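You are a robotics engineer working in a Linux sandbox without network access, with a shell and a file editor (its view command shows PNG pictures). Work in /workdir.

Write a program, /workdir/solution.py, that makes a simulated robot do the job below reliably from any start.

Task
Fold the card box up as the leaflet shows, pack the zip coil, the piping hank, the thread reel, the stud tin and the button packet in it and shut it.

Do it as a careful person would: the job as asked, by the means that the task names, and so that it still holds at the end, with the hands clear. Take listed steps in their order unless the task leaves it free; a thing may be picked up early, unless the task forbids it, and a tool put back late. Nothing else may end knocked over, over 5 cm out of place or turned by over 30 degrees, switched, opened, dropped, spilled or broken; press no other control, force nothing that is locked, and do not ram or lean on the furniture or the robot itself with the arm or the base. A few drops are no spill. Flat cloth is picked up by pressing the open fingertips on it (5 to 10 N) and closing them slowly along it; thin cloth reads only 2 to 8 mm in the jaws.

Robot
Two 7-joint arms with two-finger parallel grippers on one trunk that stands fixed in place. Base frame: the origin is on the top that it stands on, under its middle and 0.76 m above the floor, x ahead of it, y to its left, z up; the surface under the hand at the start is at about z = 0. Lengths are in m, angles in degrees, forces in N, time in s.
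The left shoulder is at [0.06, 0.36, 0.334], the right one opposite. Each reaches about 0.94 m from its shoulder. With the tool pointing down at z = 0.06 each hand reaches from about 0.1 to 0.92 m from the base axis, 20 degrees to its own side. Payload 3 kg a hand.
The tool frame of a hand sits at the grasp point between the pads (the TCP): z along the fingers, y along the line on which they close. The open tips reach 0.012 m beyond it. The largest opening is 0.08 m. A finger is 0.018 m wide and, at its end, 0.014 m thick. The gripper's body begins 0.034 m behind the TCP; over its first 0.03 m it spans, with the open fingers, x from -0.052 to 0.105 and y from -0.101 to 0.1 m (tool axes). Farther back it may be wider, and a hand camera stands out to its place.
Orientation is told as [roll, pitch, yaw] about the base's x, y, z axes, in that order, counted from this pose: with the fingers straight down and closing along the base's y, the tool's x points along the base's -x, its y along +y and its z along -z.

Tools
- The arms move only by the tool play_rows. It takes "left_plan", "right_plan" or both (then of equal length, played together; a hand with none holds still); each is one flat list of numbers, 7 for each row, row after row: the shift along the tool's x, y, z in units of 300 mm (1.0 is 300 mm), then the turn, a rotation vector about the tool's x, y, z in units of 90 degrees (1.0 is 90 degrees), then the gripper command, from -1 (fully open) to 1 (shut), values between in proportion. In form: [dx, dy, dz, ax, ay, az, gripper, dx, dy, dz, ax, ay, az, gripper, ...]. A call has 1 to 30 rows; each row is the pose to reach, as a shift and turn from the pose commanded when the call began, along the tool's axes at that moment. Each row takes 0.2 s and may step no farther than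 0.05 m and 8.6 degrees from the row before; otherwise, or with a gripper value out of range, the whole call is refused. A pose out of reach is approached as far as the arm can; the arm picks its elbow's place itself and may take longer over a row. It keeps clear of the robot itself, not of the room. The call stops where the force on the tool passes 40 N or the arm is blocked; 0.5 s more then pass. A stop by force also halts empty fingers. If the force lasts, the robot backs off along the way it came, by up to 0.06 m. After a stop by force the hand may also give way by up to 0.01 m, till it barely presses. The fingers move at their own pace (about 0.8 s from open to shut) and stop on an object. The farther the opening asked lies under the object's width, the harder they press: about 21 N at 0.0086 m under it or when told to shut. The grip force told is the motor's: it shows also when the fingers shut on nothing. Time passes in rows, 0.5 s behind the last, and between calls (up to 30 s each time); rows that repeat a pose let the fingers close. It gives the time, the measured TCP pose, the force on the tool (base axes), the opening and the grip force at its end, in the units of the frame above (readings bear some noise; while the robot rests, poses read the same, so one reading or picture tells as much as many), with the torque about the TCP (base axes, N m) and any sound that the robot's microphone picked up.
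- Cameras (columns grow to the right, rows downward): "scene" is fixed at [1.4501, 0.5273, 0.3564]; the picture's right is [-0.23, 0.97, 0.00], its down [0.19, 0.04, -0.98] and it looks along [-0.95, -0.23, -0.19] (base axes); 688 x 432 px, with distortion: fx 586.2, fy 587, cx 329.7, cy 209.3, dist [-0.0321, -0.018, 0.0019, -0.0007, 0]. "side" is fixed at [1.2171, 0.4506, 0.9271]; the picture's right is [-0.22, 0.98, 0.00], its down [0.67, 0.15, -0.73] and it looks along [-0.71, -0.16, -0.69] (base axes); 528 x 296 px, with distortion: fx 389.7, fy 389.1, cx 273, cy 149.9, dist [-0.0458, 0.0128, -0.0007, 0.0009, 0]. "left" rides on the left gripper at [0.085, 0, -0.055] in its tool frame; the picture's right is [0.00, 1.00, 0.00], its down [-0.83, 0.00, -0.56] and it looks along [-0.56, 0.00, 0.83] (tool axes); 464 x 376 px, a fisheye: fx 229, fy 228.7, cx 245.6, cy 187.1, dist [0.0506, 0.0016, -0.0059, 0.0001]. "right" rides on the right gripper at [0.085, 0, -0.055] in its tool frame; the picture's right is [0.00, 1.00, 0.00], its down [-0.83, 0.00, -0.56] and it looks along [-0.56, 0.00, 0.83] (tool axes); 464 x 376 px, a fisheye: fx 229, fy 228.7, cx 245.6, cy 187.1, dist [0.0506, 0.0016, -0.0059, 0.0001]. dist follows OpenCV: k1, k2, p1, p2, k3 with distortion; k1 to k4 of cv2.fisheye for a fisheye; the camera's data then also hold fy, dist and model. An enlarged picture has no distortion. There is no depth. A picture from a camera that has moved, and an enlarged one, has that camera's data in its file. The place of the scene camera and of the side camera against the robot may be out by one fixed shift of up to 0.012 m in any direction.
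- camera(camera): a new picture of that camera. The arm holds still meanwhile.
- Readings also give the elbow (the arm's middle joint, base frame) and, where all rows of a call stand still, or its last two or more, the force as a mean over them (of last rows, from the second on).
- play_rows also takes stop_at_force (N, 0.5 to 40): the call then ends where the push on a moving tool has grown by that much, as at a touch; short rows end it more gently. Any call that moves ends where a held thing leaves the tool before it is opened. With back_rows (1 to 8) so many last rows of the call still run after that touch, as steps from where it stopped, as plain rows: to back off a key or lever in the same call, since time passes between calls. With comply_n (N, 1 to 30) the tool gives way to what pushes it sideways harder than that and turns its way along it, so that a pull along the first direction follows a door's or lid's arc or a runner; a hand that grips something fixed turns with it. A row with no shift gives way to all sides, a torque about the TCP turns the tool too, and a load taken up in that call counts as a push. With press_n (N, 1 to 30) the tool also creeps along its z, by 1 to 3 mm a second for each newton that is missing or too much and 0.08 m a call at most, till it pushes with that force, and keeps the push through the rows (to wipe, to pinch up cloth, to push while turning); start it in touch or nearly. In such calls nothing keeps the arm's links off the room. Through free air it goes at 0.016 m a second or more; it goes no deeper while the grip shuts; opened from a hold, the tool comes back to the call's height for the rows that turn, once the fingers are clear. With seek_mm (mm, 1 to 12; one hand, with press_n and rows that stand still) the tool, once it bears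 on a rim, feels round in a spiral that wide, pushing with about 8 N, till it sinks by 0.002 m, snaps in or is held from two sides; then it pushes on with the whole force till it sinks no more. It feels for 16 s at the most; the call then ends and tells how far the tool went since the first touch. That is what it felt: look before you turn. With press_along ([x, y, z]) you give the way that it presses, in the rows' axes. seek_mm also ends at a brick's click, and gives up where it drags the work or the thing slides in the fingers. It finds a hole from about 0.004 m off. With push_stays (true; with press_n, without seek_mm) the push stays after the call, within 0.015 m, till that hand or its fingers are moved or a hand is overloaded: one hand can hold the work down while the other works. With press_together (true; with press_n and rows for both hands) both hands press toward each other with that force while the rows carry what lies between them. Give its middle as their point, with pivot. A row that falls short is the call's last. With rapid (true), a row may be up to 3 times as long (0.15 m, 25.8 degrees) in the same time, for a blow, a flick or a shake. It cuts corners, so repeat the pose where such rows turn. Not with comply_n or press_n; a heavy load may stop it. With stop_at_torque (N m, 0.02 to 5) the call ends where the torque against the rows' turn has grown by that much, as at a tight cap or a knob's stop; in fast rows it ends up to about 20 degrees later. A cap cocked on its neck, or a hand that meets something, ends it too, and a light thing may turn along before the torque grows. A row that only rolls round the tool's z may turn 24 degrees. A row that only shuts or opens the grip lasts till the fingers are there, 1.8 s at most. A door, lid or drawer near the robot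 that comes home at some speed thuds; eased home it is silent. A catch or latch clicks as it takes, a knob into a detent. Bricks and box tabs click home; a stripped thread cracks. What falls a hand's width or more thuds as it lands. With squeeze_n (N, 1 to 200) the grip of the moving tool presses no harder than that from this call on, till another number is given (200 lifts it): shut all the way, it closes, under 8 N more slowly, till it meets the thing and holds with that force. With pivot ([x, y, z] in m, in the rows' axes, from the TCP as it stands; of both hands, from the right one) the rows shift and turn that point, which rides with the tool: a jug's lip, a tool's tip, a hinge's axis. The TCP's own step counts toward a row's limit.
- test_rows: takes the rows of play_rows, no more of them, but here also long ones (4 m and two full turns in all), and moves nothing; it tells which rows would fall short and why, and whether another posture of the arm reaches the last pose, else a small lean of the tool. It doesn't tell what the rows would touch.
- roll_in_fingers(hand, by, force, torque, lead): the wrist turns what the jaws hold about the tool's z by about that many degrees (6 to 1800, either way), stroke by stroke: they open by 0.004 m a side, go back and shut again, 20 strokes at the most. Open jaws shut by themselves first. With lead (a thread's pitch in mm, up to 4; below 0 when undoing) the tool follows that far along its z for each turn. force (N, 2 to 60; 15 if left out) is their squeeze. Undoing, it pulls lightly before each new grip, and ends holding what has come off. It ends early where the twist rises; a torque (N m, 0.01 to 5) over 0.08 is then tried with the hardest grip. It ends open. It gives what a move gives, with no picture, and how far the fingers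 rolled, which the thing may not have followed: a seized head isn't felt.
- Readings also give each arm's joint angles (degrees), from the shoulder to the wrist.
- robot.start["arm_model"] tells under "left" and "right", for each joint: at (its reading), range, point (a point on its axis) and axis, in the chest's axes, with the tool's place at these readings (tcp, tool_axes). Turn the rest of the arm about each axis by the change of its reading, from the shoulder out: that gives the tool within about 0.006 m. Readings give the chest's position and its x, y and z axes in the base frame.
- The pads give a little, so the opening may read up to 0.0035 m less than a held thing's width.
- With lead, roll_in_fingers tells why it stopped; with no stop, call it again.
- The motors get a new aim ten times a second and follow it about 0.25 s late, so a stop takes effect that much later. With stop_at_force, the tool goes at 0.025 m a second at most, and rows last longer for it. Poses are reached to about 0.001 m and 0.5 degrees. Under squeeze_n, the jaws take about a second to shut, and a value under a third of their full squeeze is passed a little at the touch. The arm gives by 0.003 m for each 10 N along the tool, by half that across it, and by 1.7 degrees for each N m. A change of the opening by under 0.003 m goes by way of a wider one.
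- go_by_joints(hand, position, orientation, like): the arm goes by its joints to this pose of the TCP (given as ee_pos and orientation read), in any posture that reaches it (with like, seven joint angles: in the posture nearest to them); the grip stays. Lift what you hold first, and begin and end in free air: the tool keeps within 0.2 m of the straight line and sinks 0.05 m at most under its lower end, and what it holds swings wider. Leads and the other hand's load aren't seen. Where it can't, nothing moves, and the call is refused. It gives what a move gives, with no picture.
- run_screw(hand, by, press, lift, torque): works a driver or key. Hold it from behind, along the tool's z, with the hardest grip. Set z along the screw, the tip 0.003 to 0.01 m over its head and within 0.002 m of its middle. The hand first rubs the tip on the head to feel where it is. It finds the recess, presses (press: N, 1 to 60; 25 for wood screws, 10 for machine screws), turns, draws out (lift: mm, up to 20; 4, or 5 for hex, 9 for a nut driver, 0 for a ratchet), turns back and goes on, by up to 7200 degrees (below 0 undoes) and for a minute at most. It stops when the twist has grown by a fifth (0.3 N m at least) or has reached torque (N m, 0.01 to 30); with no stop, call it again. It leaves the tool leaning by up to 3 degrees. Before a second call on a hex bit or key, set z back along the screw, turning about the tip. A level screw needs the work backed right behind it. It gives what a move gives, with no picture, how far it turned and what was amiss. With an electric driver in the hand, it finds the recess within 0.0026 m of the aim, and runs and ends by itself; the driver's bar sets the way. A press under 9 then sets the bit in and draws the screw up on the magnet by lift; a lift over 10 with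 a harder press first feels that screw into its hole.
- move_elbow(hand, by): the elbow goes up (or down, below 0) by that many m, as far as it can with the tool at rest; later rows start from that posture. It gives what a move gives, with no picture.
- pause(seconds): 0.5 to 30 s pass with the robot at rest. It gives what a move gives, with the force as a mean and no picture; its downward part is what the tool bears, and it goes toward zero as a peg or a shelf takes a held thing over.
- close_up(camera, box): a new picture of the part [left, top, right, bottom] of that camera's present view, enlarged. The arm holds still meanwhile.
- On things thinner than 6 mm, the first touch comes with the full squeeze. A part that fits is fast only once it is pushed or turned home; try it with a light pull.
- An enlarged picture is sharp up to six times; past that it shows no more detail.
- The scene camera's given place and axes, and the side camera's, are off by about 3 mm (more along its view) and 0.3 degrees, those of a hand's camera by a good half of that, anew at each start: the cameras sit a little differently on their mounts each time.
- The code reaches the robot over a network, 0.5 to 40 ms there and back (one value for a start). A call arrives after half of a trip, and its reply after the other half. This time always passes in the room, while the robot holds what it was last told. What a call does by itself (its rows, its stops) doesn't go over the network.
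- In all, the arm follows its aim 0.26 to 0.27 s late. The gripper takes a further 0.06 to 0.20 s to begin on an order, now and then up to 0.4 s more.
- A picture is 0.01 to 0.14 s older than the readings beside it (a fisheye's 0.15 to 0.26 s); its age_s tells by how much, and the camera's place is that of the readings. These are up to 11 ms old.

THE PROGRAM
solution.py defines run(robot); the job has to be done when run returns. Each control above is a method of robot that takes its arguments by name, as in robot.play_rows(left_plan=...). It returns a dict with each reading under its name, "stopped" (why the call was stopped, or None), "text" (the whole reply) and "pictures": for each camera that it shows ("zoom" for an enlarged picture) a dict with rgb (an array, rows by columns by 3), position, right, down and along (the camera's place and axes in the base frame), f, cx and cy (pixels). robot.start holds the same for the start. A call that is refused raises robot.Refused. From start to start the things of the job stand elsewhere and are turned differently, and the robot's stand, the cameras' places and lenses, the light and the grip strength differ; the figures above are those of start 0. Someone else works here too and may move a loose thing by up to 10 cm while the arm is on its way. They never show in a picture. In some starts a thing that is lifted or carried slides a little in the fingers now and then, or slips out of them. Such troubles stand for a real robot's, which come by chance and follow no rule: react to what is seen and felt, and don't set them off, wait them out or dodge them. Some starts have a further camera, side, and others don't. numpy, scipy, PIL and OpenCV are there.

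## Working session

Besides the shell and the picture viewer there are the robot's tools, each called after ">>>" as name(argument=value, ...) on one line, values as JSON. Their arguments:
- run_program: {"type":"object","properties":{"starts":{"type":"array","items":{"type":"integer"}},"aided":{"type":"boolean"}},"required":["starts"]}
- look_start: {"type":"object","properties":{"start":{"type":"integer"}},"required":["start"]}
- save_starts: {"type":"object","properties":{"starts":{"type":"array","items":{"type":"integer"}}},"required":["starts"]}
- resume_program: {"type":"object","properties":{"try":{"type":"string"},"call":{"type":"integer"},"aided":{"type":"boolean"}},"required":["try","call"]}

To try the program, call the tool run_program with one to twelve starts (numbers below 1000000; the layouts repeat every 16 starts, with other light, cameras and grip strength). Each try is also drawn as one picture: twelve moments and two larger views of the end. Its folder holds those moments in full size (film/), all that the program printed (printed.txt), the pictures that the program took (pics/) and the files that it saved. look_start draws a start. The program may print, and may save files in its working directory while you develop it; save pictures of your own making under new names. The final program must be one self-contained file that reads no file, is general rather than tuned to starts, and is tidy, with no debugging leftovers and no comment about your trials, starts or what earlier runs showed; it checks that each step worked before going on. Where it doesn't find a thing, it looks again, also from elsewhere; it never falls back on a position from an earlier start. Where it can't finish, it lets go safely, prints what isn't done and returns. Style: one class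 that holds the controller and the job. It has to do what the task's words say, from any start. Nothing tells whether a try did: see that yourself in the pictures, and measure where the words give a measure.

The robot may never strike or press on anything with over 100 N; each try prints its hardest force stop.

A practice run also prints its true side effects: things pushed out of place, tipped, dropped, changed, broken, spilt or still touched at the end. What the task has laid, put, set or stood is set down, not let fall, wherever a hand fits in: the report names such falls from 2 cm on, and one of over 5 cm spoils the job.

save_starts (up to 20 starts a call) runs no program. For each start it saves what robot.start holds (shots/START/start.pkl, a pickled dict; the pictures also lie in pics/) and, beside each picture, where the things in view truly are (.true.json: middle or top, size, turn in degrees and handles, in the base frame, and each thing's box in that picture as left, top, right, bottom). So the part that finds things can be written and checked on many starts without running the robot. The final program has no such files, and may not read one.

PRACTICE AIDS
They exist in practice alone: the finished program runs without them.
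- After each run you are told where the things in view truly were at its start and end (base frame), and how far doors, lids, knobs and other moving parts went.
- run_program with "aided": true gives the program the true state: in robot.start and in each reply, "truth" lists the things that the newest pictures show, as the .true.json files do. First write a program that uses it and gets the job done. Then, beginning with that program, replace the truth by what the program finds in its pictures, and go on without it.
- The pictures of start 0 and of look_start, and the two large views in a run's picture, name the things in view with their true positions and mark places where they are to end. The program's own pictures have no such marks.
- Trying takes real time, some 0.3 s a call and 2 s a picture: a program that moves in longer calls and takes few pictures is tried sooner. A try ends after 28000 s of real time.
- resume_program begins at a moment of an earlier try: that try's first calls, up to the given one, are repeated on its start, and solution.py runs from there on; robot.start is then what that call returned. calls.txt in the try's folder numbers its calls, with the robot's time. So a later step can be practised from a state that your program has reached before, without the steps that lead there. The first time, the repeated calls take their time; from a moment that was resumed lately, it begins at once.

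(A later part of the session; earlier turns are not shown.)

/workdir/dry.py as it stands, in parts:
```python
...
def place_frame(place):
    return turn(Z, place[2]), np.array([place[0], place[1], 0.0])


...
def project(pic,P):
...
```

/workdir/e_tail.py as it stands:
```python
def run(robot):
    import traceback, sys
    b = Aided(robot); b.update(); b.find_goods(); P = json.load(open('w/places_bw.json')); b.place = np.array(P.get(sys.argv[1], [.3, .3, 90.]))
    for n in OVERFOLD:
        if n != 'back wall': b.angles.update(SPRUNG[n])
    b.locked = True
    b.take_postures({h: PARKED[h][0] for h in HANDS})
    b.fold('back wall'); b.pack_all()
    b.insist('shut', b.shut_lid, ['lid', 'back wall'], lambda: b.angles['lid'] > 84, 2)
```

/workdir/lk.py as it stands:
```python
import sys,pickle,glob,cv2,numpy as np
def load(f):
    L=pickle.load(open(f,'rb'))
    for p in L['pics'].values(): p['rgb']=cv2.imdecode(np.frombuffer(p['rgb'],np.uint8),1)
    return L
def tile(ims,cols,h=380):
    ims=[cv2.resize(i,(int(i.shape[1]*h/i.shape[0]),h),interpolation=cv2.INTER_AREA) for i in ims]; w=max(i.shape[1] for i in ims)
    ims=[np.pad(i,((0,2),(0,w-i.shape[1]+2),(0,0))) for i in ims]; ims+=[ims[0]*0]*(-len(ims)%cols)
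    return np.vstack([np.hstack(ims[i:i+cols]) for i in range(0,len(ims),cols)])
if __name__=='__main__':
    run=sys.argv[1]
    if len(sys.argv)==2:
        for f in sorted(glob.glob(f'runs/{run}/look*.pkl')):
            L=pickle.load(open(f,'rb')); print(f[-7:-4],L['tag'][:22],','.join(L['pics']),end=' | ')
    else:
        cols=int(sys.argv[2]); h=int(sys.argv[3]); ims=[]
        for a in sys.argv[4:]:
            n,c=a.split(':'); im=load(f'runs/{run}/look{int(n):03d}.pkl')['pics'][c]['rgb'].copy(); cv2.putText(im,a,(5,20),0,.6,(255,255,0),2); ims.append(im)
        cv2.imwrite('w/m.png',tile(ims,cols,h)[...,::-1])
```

```bash
cd /workdir; grep -h "MOVED" runs/07[123]*/out.txt runs/067*/out.txt | cut -c1-110; export OMP_NUM_THREADS=1 OPENBLAS_NUM_THREADS=1; cat src/[1-8]*.py aid.py e_tail.py > dry.py; cat > t.py <<'E'
from dry import *
import lk,glob
np.set_printoptions(suppress=True,precision=2,linewidth=170)
L=lk.load('runs/073_start34/look003.pkl'); L1=lk.load('runs/073_start34/look001.pkl')
for p in (L['pics']['zoom'],L1['pics'].get('scene') or L1['pics']['zoom'],L['pics']['left']): print({k:(v.shape if k=='rgb' else v) for k,v in p.items()})
print(L['truth']['card box'],L['truth'].get('card box right side'))
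for d in sorted(glob.glob('runs/07[23]*')):
    out=[]
    for n,c in ((3,'zoom'),(3,'left'),(5,'right')):
        L=lk.load(d+'/look%03d.pkl'%n); p=L['pics'][c]; f,o=place_frame(L['place']); im=cv2.GaussianBlur(p['rgb'].astype(np.float32),(0,0),1)+4
        def med(P):
            px=project(p,o+np.array(P)@f.T).round().astype(int); h,w=im.shape[:2]; px=px[(px>=0).all(1)&(px<[w,h]).all(1)]; v=im[px[:,1],px[:,0]]
            return np.median(np.c_[np.log(v[:,0]/v[:,2]),np.log(v[:,1]**2/v[:,0]/v[:,2]),v.mean(1)],0)
        out.append((med([(x,y,.003) for x in np.arange(-.2,.18,.02) for y in (-.06,0,.06)]),med([(x,y,0) for x in np.arange(-.2,.18,.02) for y in (-.18,.18)])))
    print(d[-2:],*['%.2f %.2f %3d / %.2f %.2f %3d |'%(*a,*b) for a,b in out])
E
timeout 200 python t.py
```

```text
   MOVED [   0.322    0.373 -115.   ] [   0.289    0.302 -115.   ]
   MOVED [   0.289    0.302 -115.   ] [   0.256    0.232 -115.   ]
   MOVED [   0.256    0.232 -115.   ] [   0.416    0.14  -203.   ]
   MOVED [ 0.377  0.343 90.   ] [ 0.379  0.345 92.   ]
   THING MOVED (array([0.602, 0.325]), -3.0) (array([0.595, 0.324]), -2.0)
   THING MOVED (array([0.607, 0.276]), -85.0) (array([0.637, 0.27 ]), -85.0)
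   THING MOVED (array([0.607, 0.276]), -85.0) (array([0.611, 0.278]), -86.0)
{'position': array([1.11, 0.29, 0.42]), 'right': array([-0.03,  1.  ,  0.  ]), 'down': array([ 0.38,  0.01, -0.93]), 'along': array([-0.92, -0.03, -0.38]), 'f': 1423.1, 'cx': 284.7, 'cy': 132.4, 'age_s': 0.034, 'rgb': (433, 688, 3)}
{'position': array([1.11, 0.29, 0.42]), 'right': array([-0.03,  1.  ,  0.  ]), 'down': array([ 0.38,  0.01, -0.93]), 'along': array([-0.92, -0.03, -0.38]), 'f': 1423.1, 'cx': 284.7, 'cy': 132.4, 'age_s': 0.025, 'rgb': (433, 688, 3)}
{'position': array([0.23, 0.34, 0.33]), 'right': array([0.5 , 0.87, 0.  ]), 'down': array([ 0.72, -0.41,  0.56]), 'along': array([ 0.49, -0.28, -0.83]), 'f': 229.0, 'cx': 245.6, 'cy': 187.1, 'fy': 228.7, 'dist': array([ 0.05,  0.  , -0.01,  0.  ]), 'model': 'fisheye', 'age_s': 0.213, 'rgb': (376, 464, 3)}
{'name': 'card box', 'centre': [0.235, 0.299, 0.002], 'size': [0.203, 0.173, 0.003], 'yaw': 91.0, 'tilt': 0, 'foot_top_z': [0.0, 0.003]} {'name': 'card box right side', 'centre': [0.232, 0.427, 0.002], 'moves': 'turns', 'axis': [1.0, 0.02, 0.0], 'pivot': [0.233, 0.4, 0.002], 'now': -0.0, 'shut_open': [90.0, 0.0]}
16 0.62 0.16  83 / 0.32 0.14 101 | 0.54 0.16  88 / 0.19 0.10 118 | 0.51 0.18  95 / 0.20 0.15 108 |
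17 0.54 0.12  97 / 0.26 0.10 114 | 0.57 0.11  83 / 0.26 0.08 101 | 0.55 0.13  94 / 0.25 0.11 114 |
18 0.58 0.17  86 / 0.27 0.13  83 | 0.59 0.15  92 / 0.30 0.14 108 | 0.60 0.15  88 / 0.31 0.12 101 |
19 0.58 0.15  80 / 0.29 0.13  92 | 0.57 0.15  94 / 0.27 0.11 111 | 0.57 0.15 128 / 0.28 0.12 153 |
20 0.59 0.16  82 / 0.28 0.13  99 | 0.54 0.17  79 / 0.21 0.13  98 | 0.63 0.19  83 / 0.32 0.16 100 |
21 0.61 0.15  80 / 0.33 0.13  87 | 0.62 0.15  79 / 0.30 0.10 101 | 0.64 0.13  89 / 0.35 0.11 100 |
23 0.65 0.14  82 / 0.36 0.12  96 | 0.57 0.16  83 / 0.25 0.12 101 | 0.59 0.14  95 / 0.29 0.11 113 |
24 0.53 0.11 103 / 0.26 0.10 108 | 0.52 0.08 105 / 0.18 0.05 142 | 0.56 0.12 101 / 0.27 0.10 118 |
25 0.56 0.16 102 / 0.27 0.15 124 | 0.67 0.16 104 / 0.34 0.12 130 | 0.63 0.15  93 / 0.31 0.13 108 |
26 0.58 0.15  84 / 0.31 0.13  94 | 0.64 0.13  91 / 0.34 0.09 110 | 0.62 0.13  80 / 0.32 0.11  96 |
27 0.58 0.14  90 / 0.31 0.14 102 | 0.54 0.17  85 / 0.24 0.16  99 | 0.50 0.18  91 / 0.22 0.16 102 |
29 0.54 0.16  84 / 0.25 0.14  96 | 0.62 0.16  80 / 0.30 0.13  96 | 0.58 0.14  95 / 0.26 0.10 115 |
32 0.48 0.11 111 / 0.21 0.10 134 | 0.53 0.11 103 / 0.19 0.06 137 | 0.47 0.11 119 / 0.17 0.09 140 |
33 0.50 0.17  84 / 0.22 0.15  98 | 0.59 0.13  83 / 0.27 0.09 103 | 0.52 0.16  95 / 0.23 0.13 115 |
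34 0.42 0.14 109 / 0.11 0.12 123 | 0.48 0.13 104 / 0.19 0.11 120 | 0.40 0.12 102 / 0.11 0.11 116 |
36 0.56 0.19 101 / 0.28 0.18 121 | 0.64 0.17  98 / 0.32 0.14 121 | 0.62 0.19  90 / 0.31 0.17 108 |
37 0.60 0.12  88 / 0.31 0.11  96 | 0.49 0.15 105 / 0.16 0.10 136 | 0.63 0.13  92 / 0.33 0.10 102 |
39 0.56 0.14  89 / 0.27 0.12 104 | 0.57 0.15  91 / 0.26 0.12 109 | 0.56 0.14  96 / 0.27 0.11 115 |
40 0.62 0.19  86 / 0.34 0.17  92 | 0.64 0.15  84 / 0.33 0.10 107 | 0.65 0.15  95 / 0.36 0.13 111 |
42 0.59 0.15 101 / 0.33 0.13 109 | 0.54 0.15  91 / 0.23 0.12 111 | 0.59 0.15 102 / 0.30 0.12 116 |
44 0.49 0.12  91 / 0.20 0.11 104 | 0.59 0.09  84 / 0.25 0.03 111 | 0.50 0.09  88 / 0.14 0.00 118 |
45 0.56 0.11  92 / 0.27 0.09 105 | 0.54 0.10  73 / 0.22 0.07  87 | 0.59 0.11  83 / 0.27 0.07 101 |
46 0.59 0.20  90 / 0.31 0.19 103 | 0.58 0.20  77 / 0.26 0.16  94 | 0.59 0.20  84 / 0.27 0.17 103 |
47 0.58 0.18 101 / 0.30 0.16 101 | 0.57 0.20  95 / 0.19 0.10 120 | 0.56 0.19 103 / 0.15 0.06 129 |grep: runs/067*/out.txt: No such file or directory
```

```bash
cd /workdir; ls; wc -l src/*.py aid.py e_main.py; cat src/1_arm.py
```

```text
aid.py
cam.py
core.py
dry.py
dryall.sh
drysum.sh
drytail.sh
e.py
e_main.py
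e_roll.py
e_tail.py
fail.pkl
fake.py
fake2.py
feas.py
gj.json
kin.py
last.sh
lay.py
lg.py
lib.py
lk.py
log.json
mk.sh
mkf.sh
mont.py
old
ops.py
out.txt
pics
plan.py
runs
scan.py
scan2.py
scan3.py
shots
solution.py
src
start0
t.py
t2.py
w
  227 src/1_arm.py
  427 src/2_card.py
  514 src/4_motion.py
  296 src/6_job.py
    2 src/9_run.py
   85 aid.py
   19 e_main.py
 1570 total
"""Folds a card mailer box as its leaflet shows, packs five sewing notions in it and shuts it.

The box has its own frame: origin under the middle of its floor, X from the lid towards the front wall, Y towards the
right side, Z up. Its place on the table is (x, y, yaw). Every fold is described in that frame as a list of options
for the hand that works and for the hand that holds the card down. The controller looks for a place at which both arms
can carry out one pair of options, slides the box there, folds, and checks the result in its pictures.
"""
import contextlib
import functools
import itertools
import re

import cv2
import numpy as np
from scipy import ndimage, sparse
from scipy.sparse.csgraph import dijkstra
from scipy.spatial.transform import Rotation

X, Y, Z = np.eye(3)
HANDS = ("left", "right")
OTHER = {"left": "right", "right": "left"}
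DOWN = np.diag([-1.0, 1.0, -1.0])


# ---------------------------------------------------------------------------------------------------------- geometry

def turn(axis, degrees):
    x, y, z = axis
    k = np.array([[0, -z, y], [z, 0, -x], [-y, x, 0]]) / (x * x + y * y + z * z) ** 0.5
    a = np.radians(degrees)
    return np.eye(3) + np.sin(a) * k + (1 - np.cos(a)) * k @ k


def cross(a, b):
    return a[..., [1, 2, 0]] * b[..., [2, 0, 1]] - a[..., [2, 0, 1]] * b[..., [1, 2, 0]]


def dot(a, b):
    return np.einsum("...i,...i", a, b)


def norm(a):
    return np.sqrt(dot(a, a))


def unit(a):
    return a / norm(a)[..., None]


def block_distance(points, block):
    """Signed distance of points from a block (rotation, shift, low corner, high corner)."""
    rotation, shift, low, high = block
    x, y, z = np.abs(rotation.T @ (points - shift).reshape(-1, 3).T - (low + high)[:, None] / 2) - (high - low)[:, None] / 2
    outside = np.sqrt(np.maximum(x, 0) ** 2 + np.maximum(y, 0) ** 2 + np.maximum(z, 0) ** 2)
    return (outside + np.minimum(np.maximum(np.maximum(x, y), z), 0)).reshape(points.shape[:-1])


def sphere_gap(a, a_radii, b, b_radii):
    """Least distance between two sets of spheres, less what the robot itself keeps between its parts."""
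    square = (a * a).sum(-1)[..., :, None] + (b * b).sum(-1)[..., None, :] - 2 * a @ np.swapaxes(b, -1, -2)
    return (np.sqrt(np.maximum(square, 0)) - a_radii[:, None] - b_radii).min((-1, -2)) - 0.022


def place_frame(place):
    return turn(Z, place[2]), np.array([place[0], place[1], 0.0])


def place_span(a, b):
    """How far apart two places are, a turn counted by the way that the walls make."""
    d = np.abs(np.asarray(a) - b)
    return np.hypot(d[..., 0], d[..., 1]) + 0.002 * d[..., 2]


def place_line(a, b, step):
    return a + (b - a) * np.linspace(0, 1, int(place_span(a, b) / step) + 2)[:, None]


# -------------------------------------------------------------------------------------------------------------- arms

LINK_A = (0, 0, 0, 0.0825, -0.0825, 0, 0.088)
LINK_D = (0.333, 0, 0.316, 0, 0.384, 0, 0)
LINK_TWIST = np.radians([0, -90, 90, 90, -90, 90, 90])
TOOL = np.array([[-1, 0, 0, 0], [0, -1, 0, 0], [0, 0, 1, 0.207], [0, 0, 0, 1]])
FOOT = {"left": np.array([0.06, 0.36, 0.001]), "right": np.array([0.06, -0.36, 0.001])}
SIGNS = {"left": np.array([-1, 1, -1, -1, -1, -1, -1]), "right": np.array([1, 1, 1, -1, 1, -1, 1])}
OFFSETS = np.array([0, 0, 0, 0, 0, 180, 0])
LIMITS = {hand: np.radians([[-164, -99, -164, -174, -164, 1, low], [164, 99, 164, -6, 164, 213, low + 328]])
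          for hand, low in (("left", -119), ("right", -209))}
PARKED = {"left": np.radians([(35, -25, 0, -135, 0, 110, 30), (75, -20, 0, -125, 0, 105, 60), (0, -15, 0, -105, 0, 90, 0)]),
          "right": np.radians([(30, -25, 0, -115, 0, 90, 0), (45, -20, 0, -95, 0, 75, 0), (0, -30, 0, -115, 0, 85, 0)])}

# Spheres that cover the right arm (link, x, y, z, radius); link 7 is the hand. The left arm is its mirror image.
SPHERES = np.array(
    [(0, 0, -.08, 0, .055), (0, 0, -.03, 0, .06), (0, 0, 0, -.12, .06), (0, 0, 0, -.17, .06),
     (1, 0, 0, .03, .055), (1, 0, 0, .08, .055), (1, 0, -.06, .03, .055), (1, 0, -.12, 0, .055), (1, 0, -.17, 0, .055),
     (2, 0, 0, -.06, .05), (2, 0, 0, -.1, .06), (2, .08, .06, 0, .052), (2, .08, .02, 0, .052),
     (3, 0, 0, .02, .052), (3, 0, 0, .06, .052), (3, -.08, .095, 0, .055), (3, -.08, .06, 0, .052),
     (4, 0, .03, 0, .05), (4, 0, .082, 0, .05), (4, 0, 0, -.22, .052), (4, 0, .052, -.18, .04), (4, 0, .08, -.14, .032),
     (4, 0, .087, -.1, .032), (4, 0, .093, -.055, .034),
     (5, 0, 0, .009, .05), (5, .088, .035, 0, .045), (5, .088, 0, 0, .045), (5, .088, -.03, 0, .045),
     (7, 0, 0, -.127, .045), (7, .085, 0, -.06, .024), (7, .055, 0, -.085, .022), (7, -.034, 0, -.055, .021)]
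    + [(7, 0, y, z, .028) for y in (-.078, -.04, 0, .04, .078) for z in (-.055, -.08)])
LINK = SPHERES[:, 0].astype(int)
RADII = SPHERES[:, 4].astype(np.float32)
SHOULDER, ARM, WRIST, PALM = LINK <= 1, LINK >= 2, LINK >= 4, LINK == 7
MIRROR = np.where(((LINK % 2 == 0) | PALM)[:, None], [1, -1, 1], [1, 1, -1])
SPHERE_MAP = {hand: np.einsum("nk,nj->kjn", np.eye(8)[LINK], np.c_[SPHERES[:, 1:4] * mirror, np.ones(len(LINK))])
              .reshape(32, -1).astype(np.float32) for hand, mirror in (("left", MIRROR), ("right", 1))}


def joint_frames(hand, joints):
    """The frames of the seven links and of the tool, for any stack of postures."""
    joints = np.asarray(joints)
    links = np.zeros(joints.shape + (4, 4))
    c, s, ca, sa = np.cos(joints), np.sin(joints), np.cos(LINK_TWIST), np.sin(LINK_TWIST)
    links[..., 0, 0], links[..., 0, 1], links[..., 0, 3], links[..., 3, 3] = c, -s, LINK_A, 1
    links[..., 1, 0], links[..., 1, 1], links[..., 1, 2], links[..., 1, 3] = s * ca, c * ca, -sa, -sa * LINK_D
    links[..., 2, 0], links[..., 2, 1], links[..., 2, 2], links[..., 2, 3] = s * sa, c * sa, ca, ca * LINK_D
    links[..., 0, :3, 3] += FOOT[hand]
    frames = list(itertools.accumulate(np.moveaxis(links, -3, 0), np.matmul))
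    return np.stack(frames + [frames[-1] @ TOOL], -3)


def arm_spheres(hand, joints):
    rows = np.swapaxes(joint_frames(hand, joints)[..., :3, :], -2, -3).astype(np.float32)
    return np.swapaxes((rows.reshape(-1, 32) @ SPHERE_MAP[hand]).reshape(*rows.shape[:-2], -1), -1, -2)


def tip_spheres(points, rotations, width):
    """Spheres of 0.014 m radius round the fingers."""
    local = np.array([(0, side * (width / 2 + out), z) for side in (1, -1) for out, z in ((0.006, 0.0), (0.013, -0.02))])
    return points[..., None, :] + local @ np.swapaxes(rotations, -1, -2)


def solve_arm(hand, points, rotations, step):
    """Postures that reach the poses, for angles of the last joint `step` degrees apart, with the index of their pose."""
    low, high = LIMITS[hand]
    grid, inwards = np.arange(low[6], high[6], np.radians(step)), FOOT[hand] + 0.333 * Z - points + 0.207 * rotations[..., 2]
    in_plane = np.arctan2(-dot(rotations[..., 1], inwards), dot(rotations[..., 0], inwards))
    index, q7 = np.repeat(np.arange(len(points)), len(grid)), (grid + (in_plane[:, None] - low[6]) % np.radians(step)).ravel()
    x7, y7, z7 = -rotations[index, :, 0], -rotations[index, :, 1], rotations[index, :, 2]
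    c7, s7 = np.cos(q7)[:, None], np.sin(q7)[:, None]
    x6, y6, z6 = c7 * x7 - s7 * y7, -z7, s7 * x7 + c7 * y7
    to_shoulder = FOOT[hand] + 0.333 * Z - (points[index] - 0.207 * z7 - 0.088 * x6)
    reach, upper, lower = norm(to_shoulder), np.hypot(0.316, 0.0825), np.hypot(0.384, 0.0825)
    found = []
    with np.errstate(invalid="ignore"):
        q4 = (np.arccos((upper ** 2 + lower ** 2 - reach ** 2) / (2 * upper * lower))
              + np.arctan2(0.316, 0.0825) + np.arctan2(0.384, 0.0825) - 2 * np.pi)
        lean = np.arctan2(0.0825, 0.384) + np.arccos((reach ** 2 + lower ** 2 - upper ** 2) / (2 * reach * lower))
        along, across = dot(to_shoulder, x6), dot(to_shoulder, y6)
        spread = np.arccos(-reach * np.cos(lean) / np.hypot(along, across))
        c4, s4 = np.cos(q4)[:, None], np.sin(q4)[:, None]
        for wrist in (1, -1):
            q6 = (np.arctan2(along, across) + wrist * spread + 0.5) % (2 * np.pi) - 0.5
            c6, s6 = np.cos(q6)[:, None], np.sin(q6)[:, None]
            z5, x5 = s6 * x6 + c6 * y6, c6 * x6 - s6 * y6
            x4 = unit(to_shoulder - dot(to_shoulder, z5)[:, None] * z5)
            q5 = np.arctan2(-dot(x5, cross(x4, z5)), dot(x5, x4))
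            x3, z3 = c4 * x4 - s4 * z5, s4 * x4 + c4 * z5
            for shoulder in (1, -1):
                q1 = np.arctan2(shoulder * z3[:, 1], shoulder * z3[:, 0])
                z2 = np.stack([-np.sin(q1), np.cos(q1), 0 * q1], 1)
                q3 = np.arctan2(dot(x3, z2), dot(x3, cross(z2, z3)))
                found.append(np.stack([q1, shoulder * np.arccos(z3[:, 2]), q3, q4, q5, q6, q7], 1))
    joints = np.vstack(found)
    good = ((joints > low) & (joints < high)).all(1) & (np.abs(joints[:, [0, 2, 4]]) < [2.0, 1.35, 2.2]).all(1)
    return joints[good], np.tile(index, 4)[good]


def follow(hand, joints, points, rotations):
    """Where rows take the postures on their way to the poses, and by how much they miss."""
    for _ in range(4):
        frames = joint_frames(hand, joints)
        axes, tool = frames[:, :7, :3, 2], frames[:, 7]
        jacobian = np.concatenate([cross(axes, tool[:, None, :3, 3] - frames[:, :7, :3, 3]), axes], 2)
        error = np.c_[points - tool[:, :3, 3], cross(np.swapaxes(tool[:, :3, :3], 1, 2), np.swapaxes(rotations, 1, 2)).sum(1) / 2]
        square = np.swapaxes(jacobian, 1, 2) @ jacobian + 1e-4 * np.eye(6)
        joints = joints + (jacobian @ np.linalg.solve(square, error[..., None]))[..., 0]
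    return joints, np.abs(error).max(1)


# -------------------------------------------------------------------------------------------------------------- hand

TIP = 0.0123
PAD = 0.0145
BODY = np.array(
    [(side * x, y, z) for y in np.linspace(-0.1, 0.1, 21) for side in (1, -1)
     for x, z in ((.006, -.0345), (.019, -.0345), (.023, -.046), (.026, -.06), (.027, -.08), (.028, -.105))]
    + [(0, y, z) for y in (-0.101, 0.101) for z in (-.046, -.06, -.08, -.1)]
    + [(x, y, z) for y in (-0.016, 0, 0.016) for x, z in ((-.052, -.045), (-.04, -.045), (-.052, -.06), (-.052, -.081), (.075, -.063),
                                                          (.096, -.049), (.11, -.069), (.06, -.077), (.04, -.087))])


def finger_points(width, step=0.0115):
    """Points on the two fingers at an opening, in the tool's frame."""
    points = []
    for z in np.arange(TIP, -0.0346, -step):
        outer = PAD + np.clip((-0.0055 - z) * 0.55, 0, 0.0105)
        inner, half = (0.0, 0.009) if z > -0.0056 else (outer - 0.011, 0.01)
        points += [(x, y, z) for x in (-half, half) for y in np.linspace(inner, outer, 4)] + [(0, outer, z)]
    points = np.array(points) + Y * width / 2
    return np.vstack([points, points * [1, -1, 1]])


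SHUT_FINGERS = finger_points(0, 0.0015)


def lowest_point(points):
    """The middle of the lowest of the points."""
    bottom = points[:, 2].min()
    return np.r_[points[points[:, 2] < bottom + 0.001, :2].mean(0), bottom]


def pointing_down(closing):
    return np.stack([cross(closing, -Z), closing, -Z], 1)


def leanings(yaws, pitches, rolls=(0,)):
    return [(turn(Z, yaw) @ DOWN @ turn(X, roll) @ turn(Y, pitch), abs(pitch) + abs(roll))
            for yaw in yaws for pitch in pitches for roll in rolls]


def above(point, height=0.115):
    return np.r_[point[:2], max(height, point[2] + 0.03)]
```

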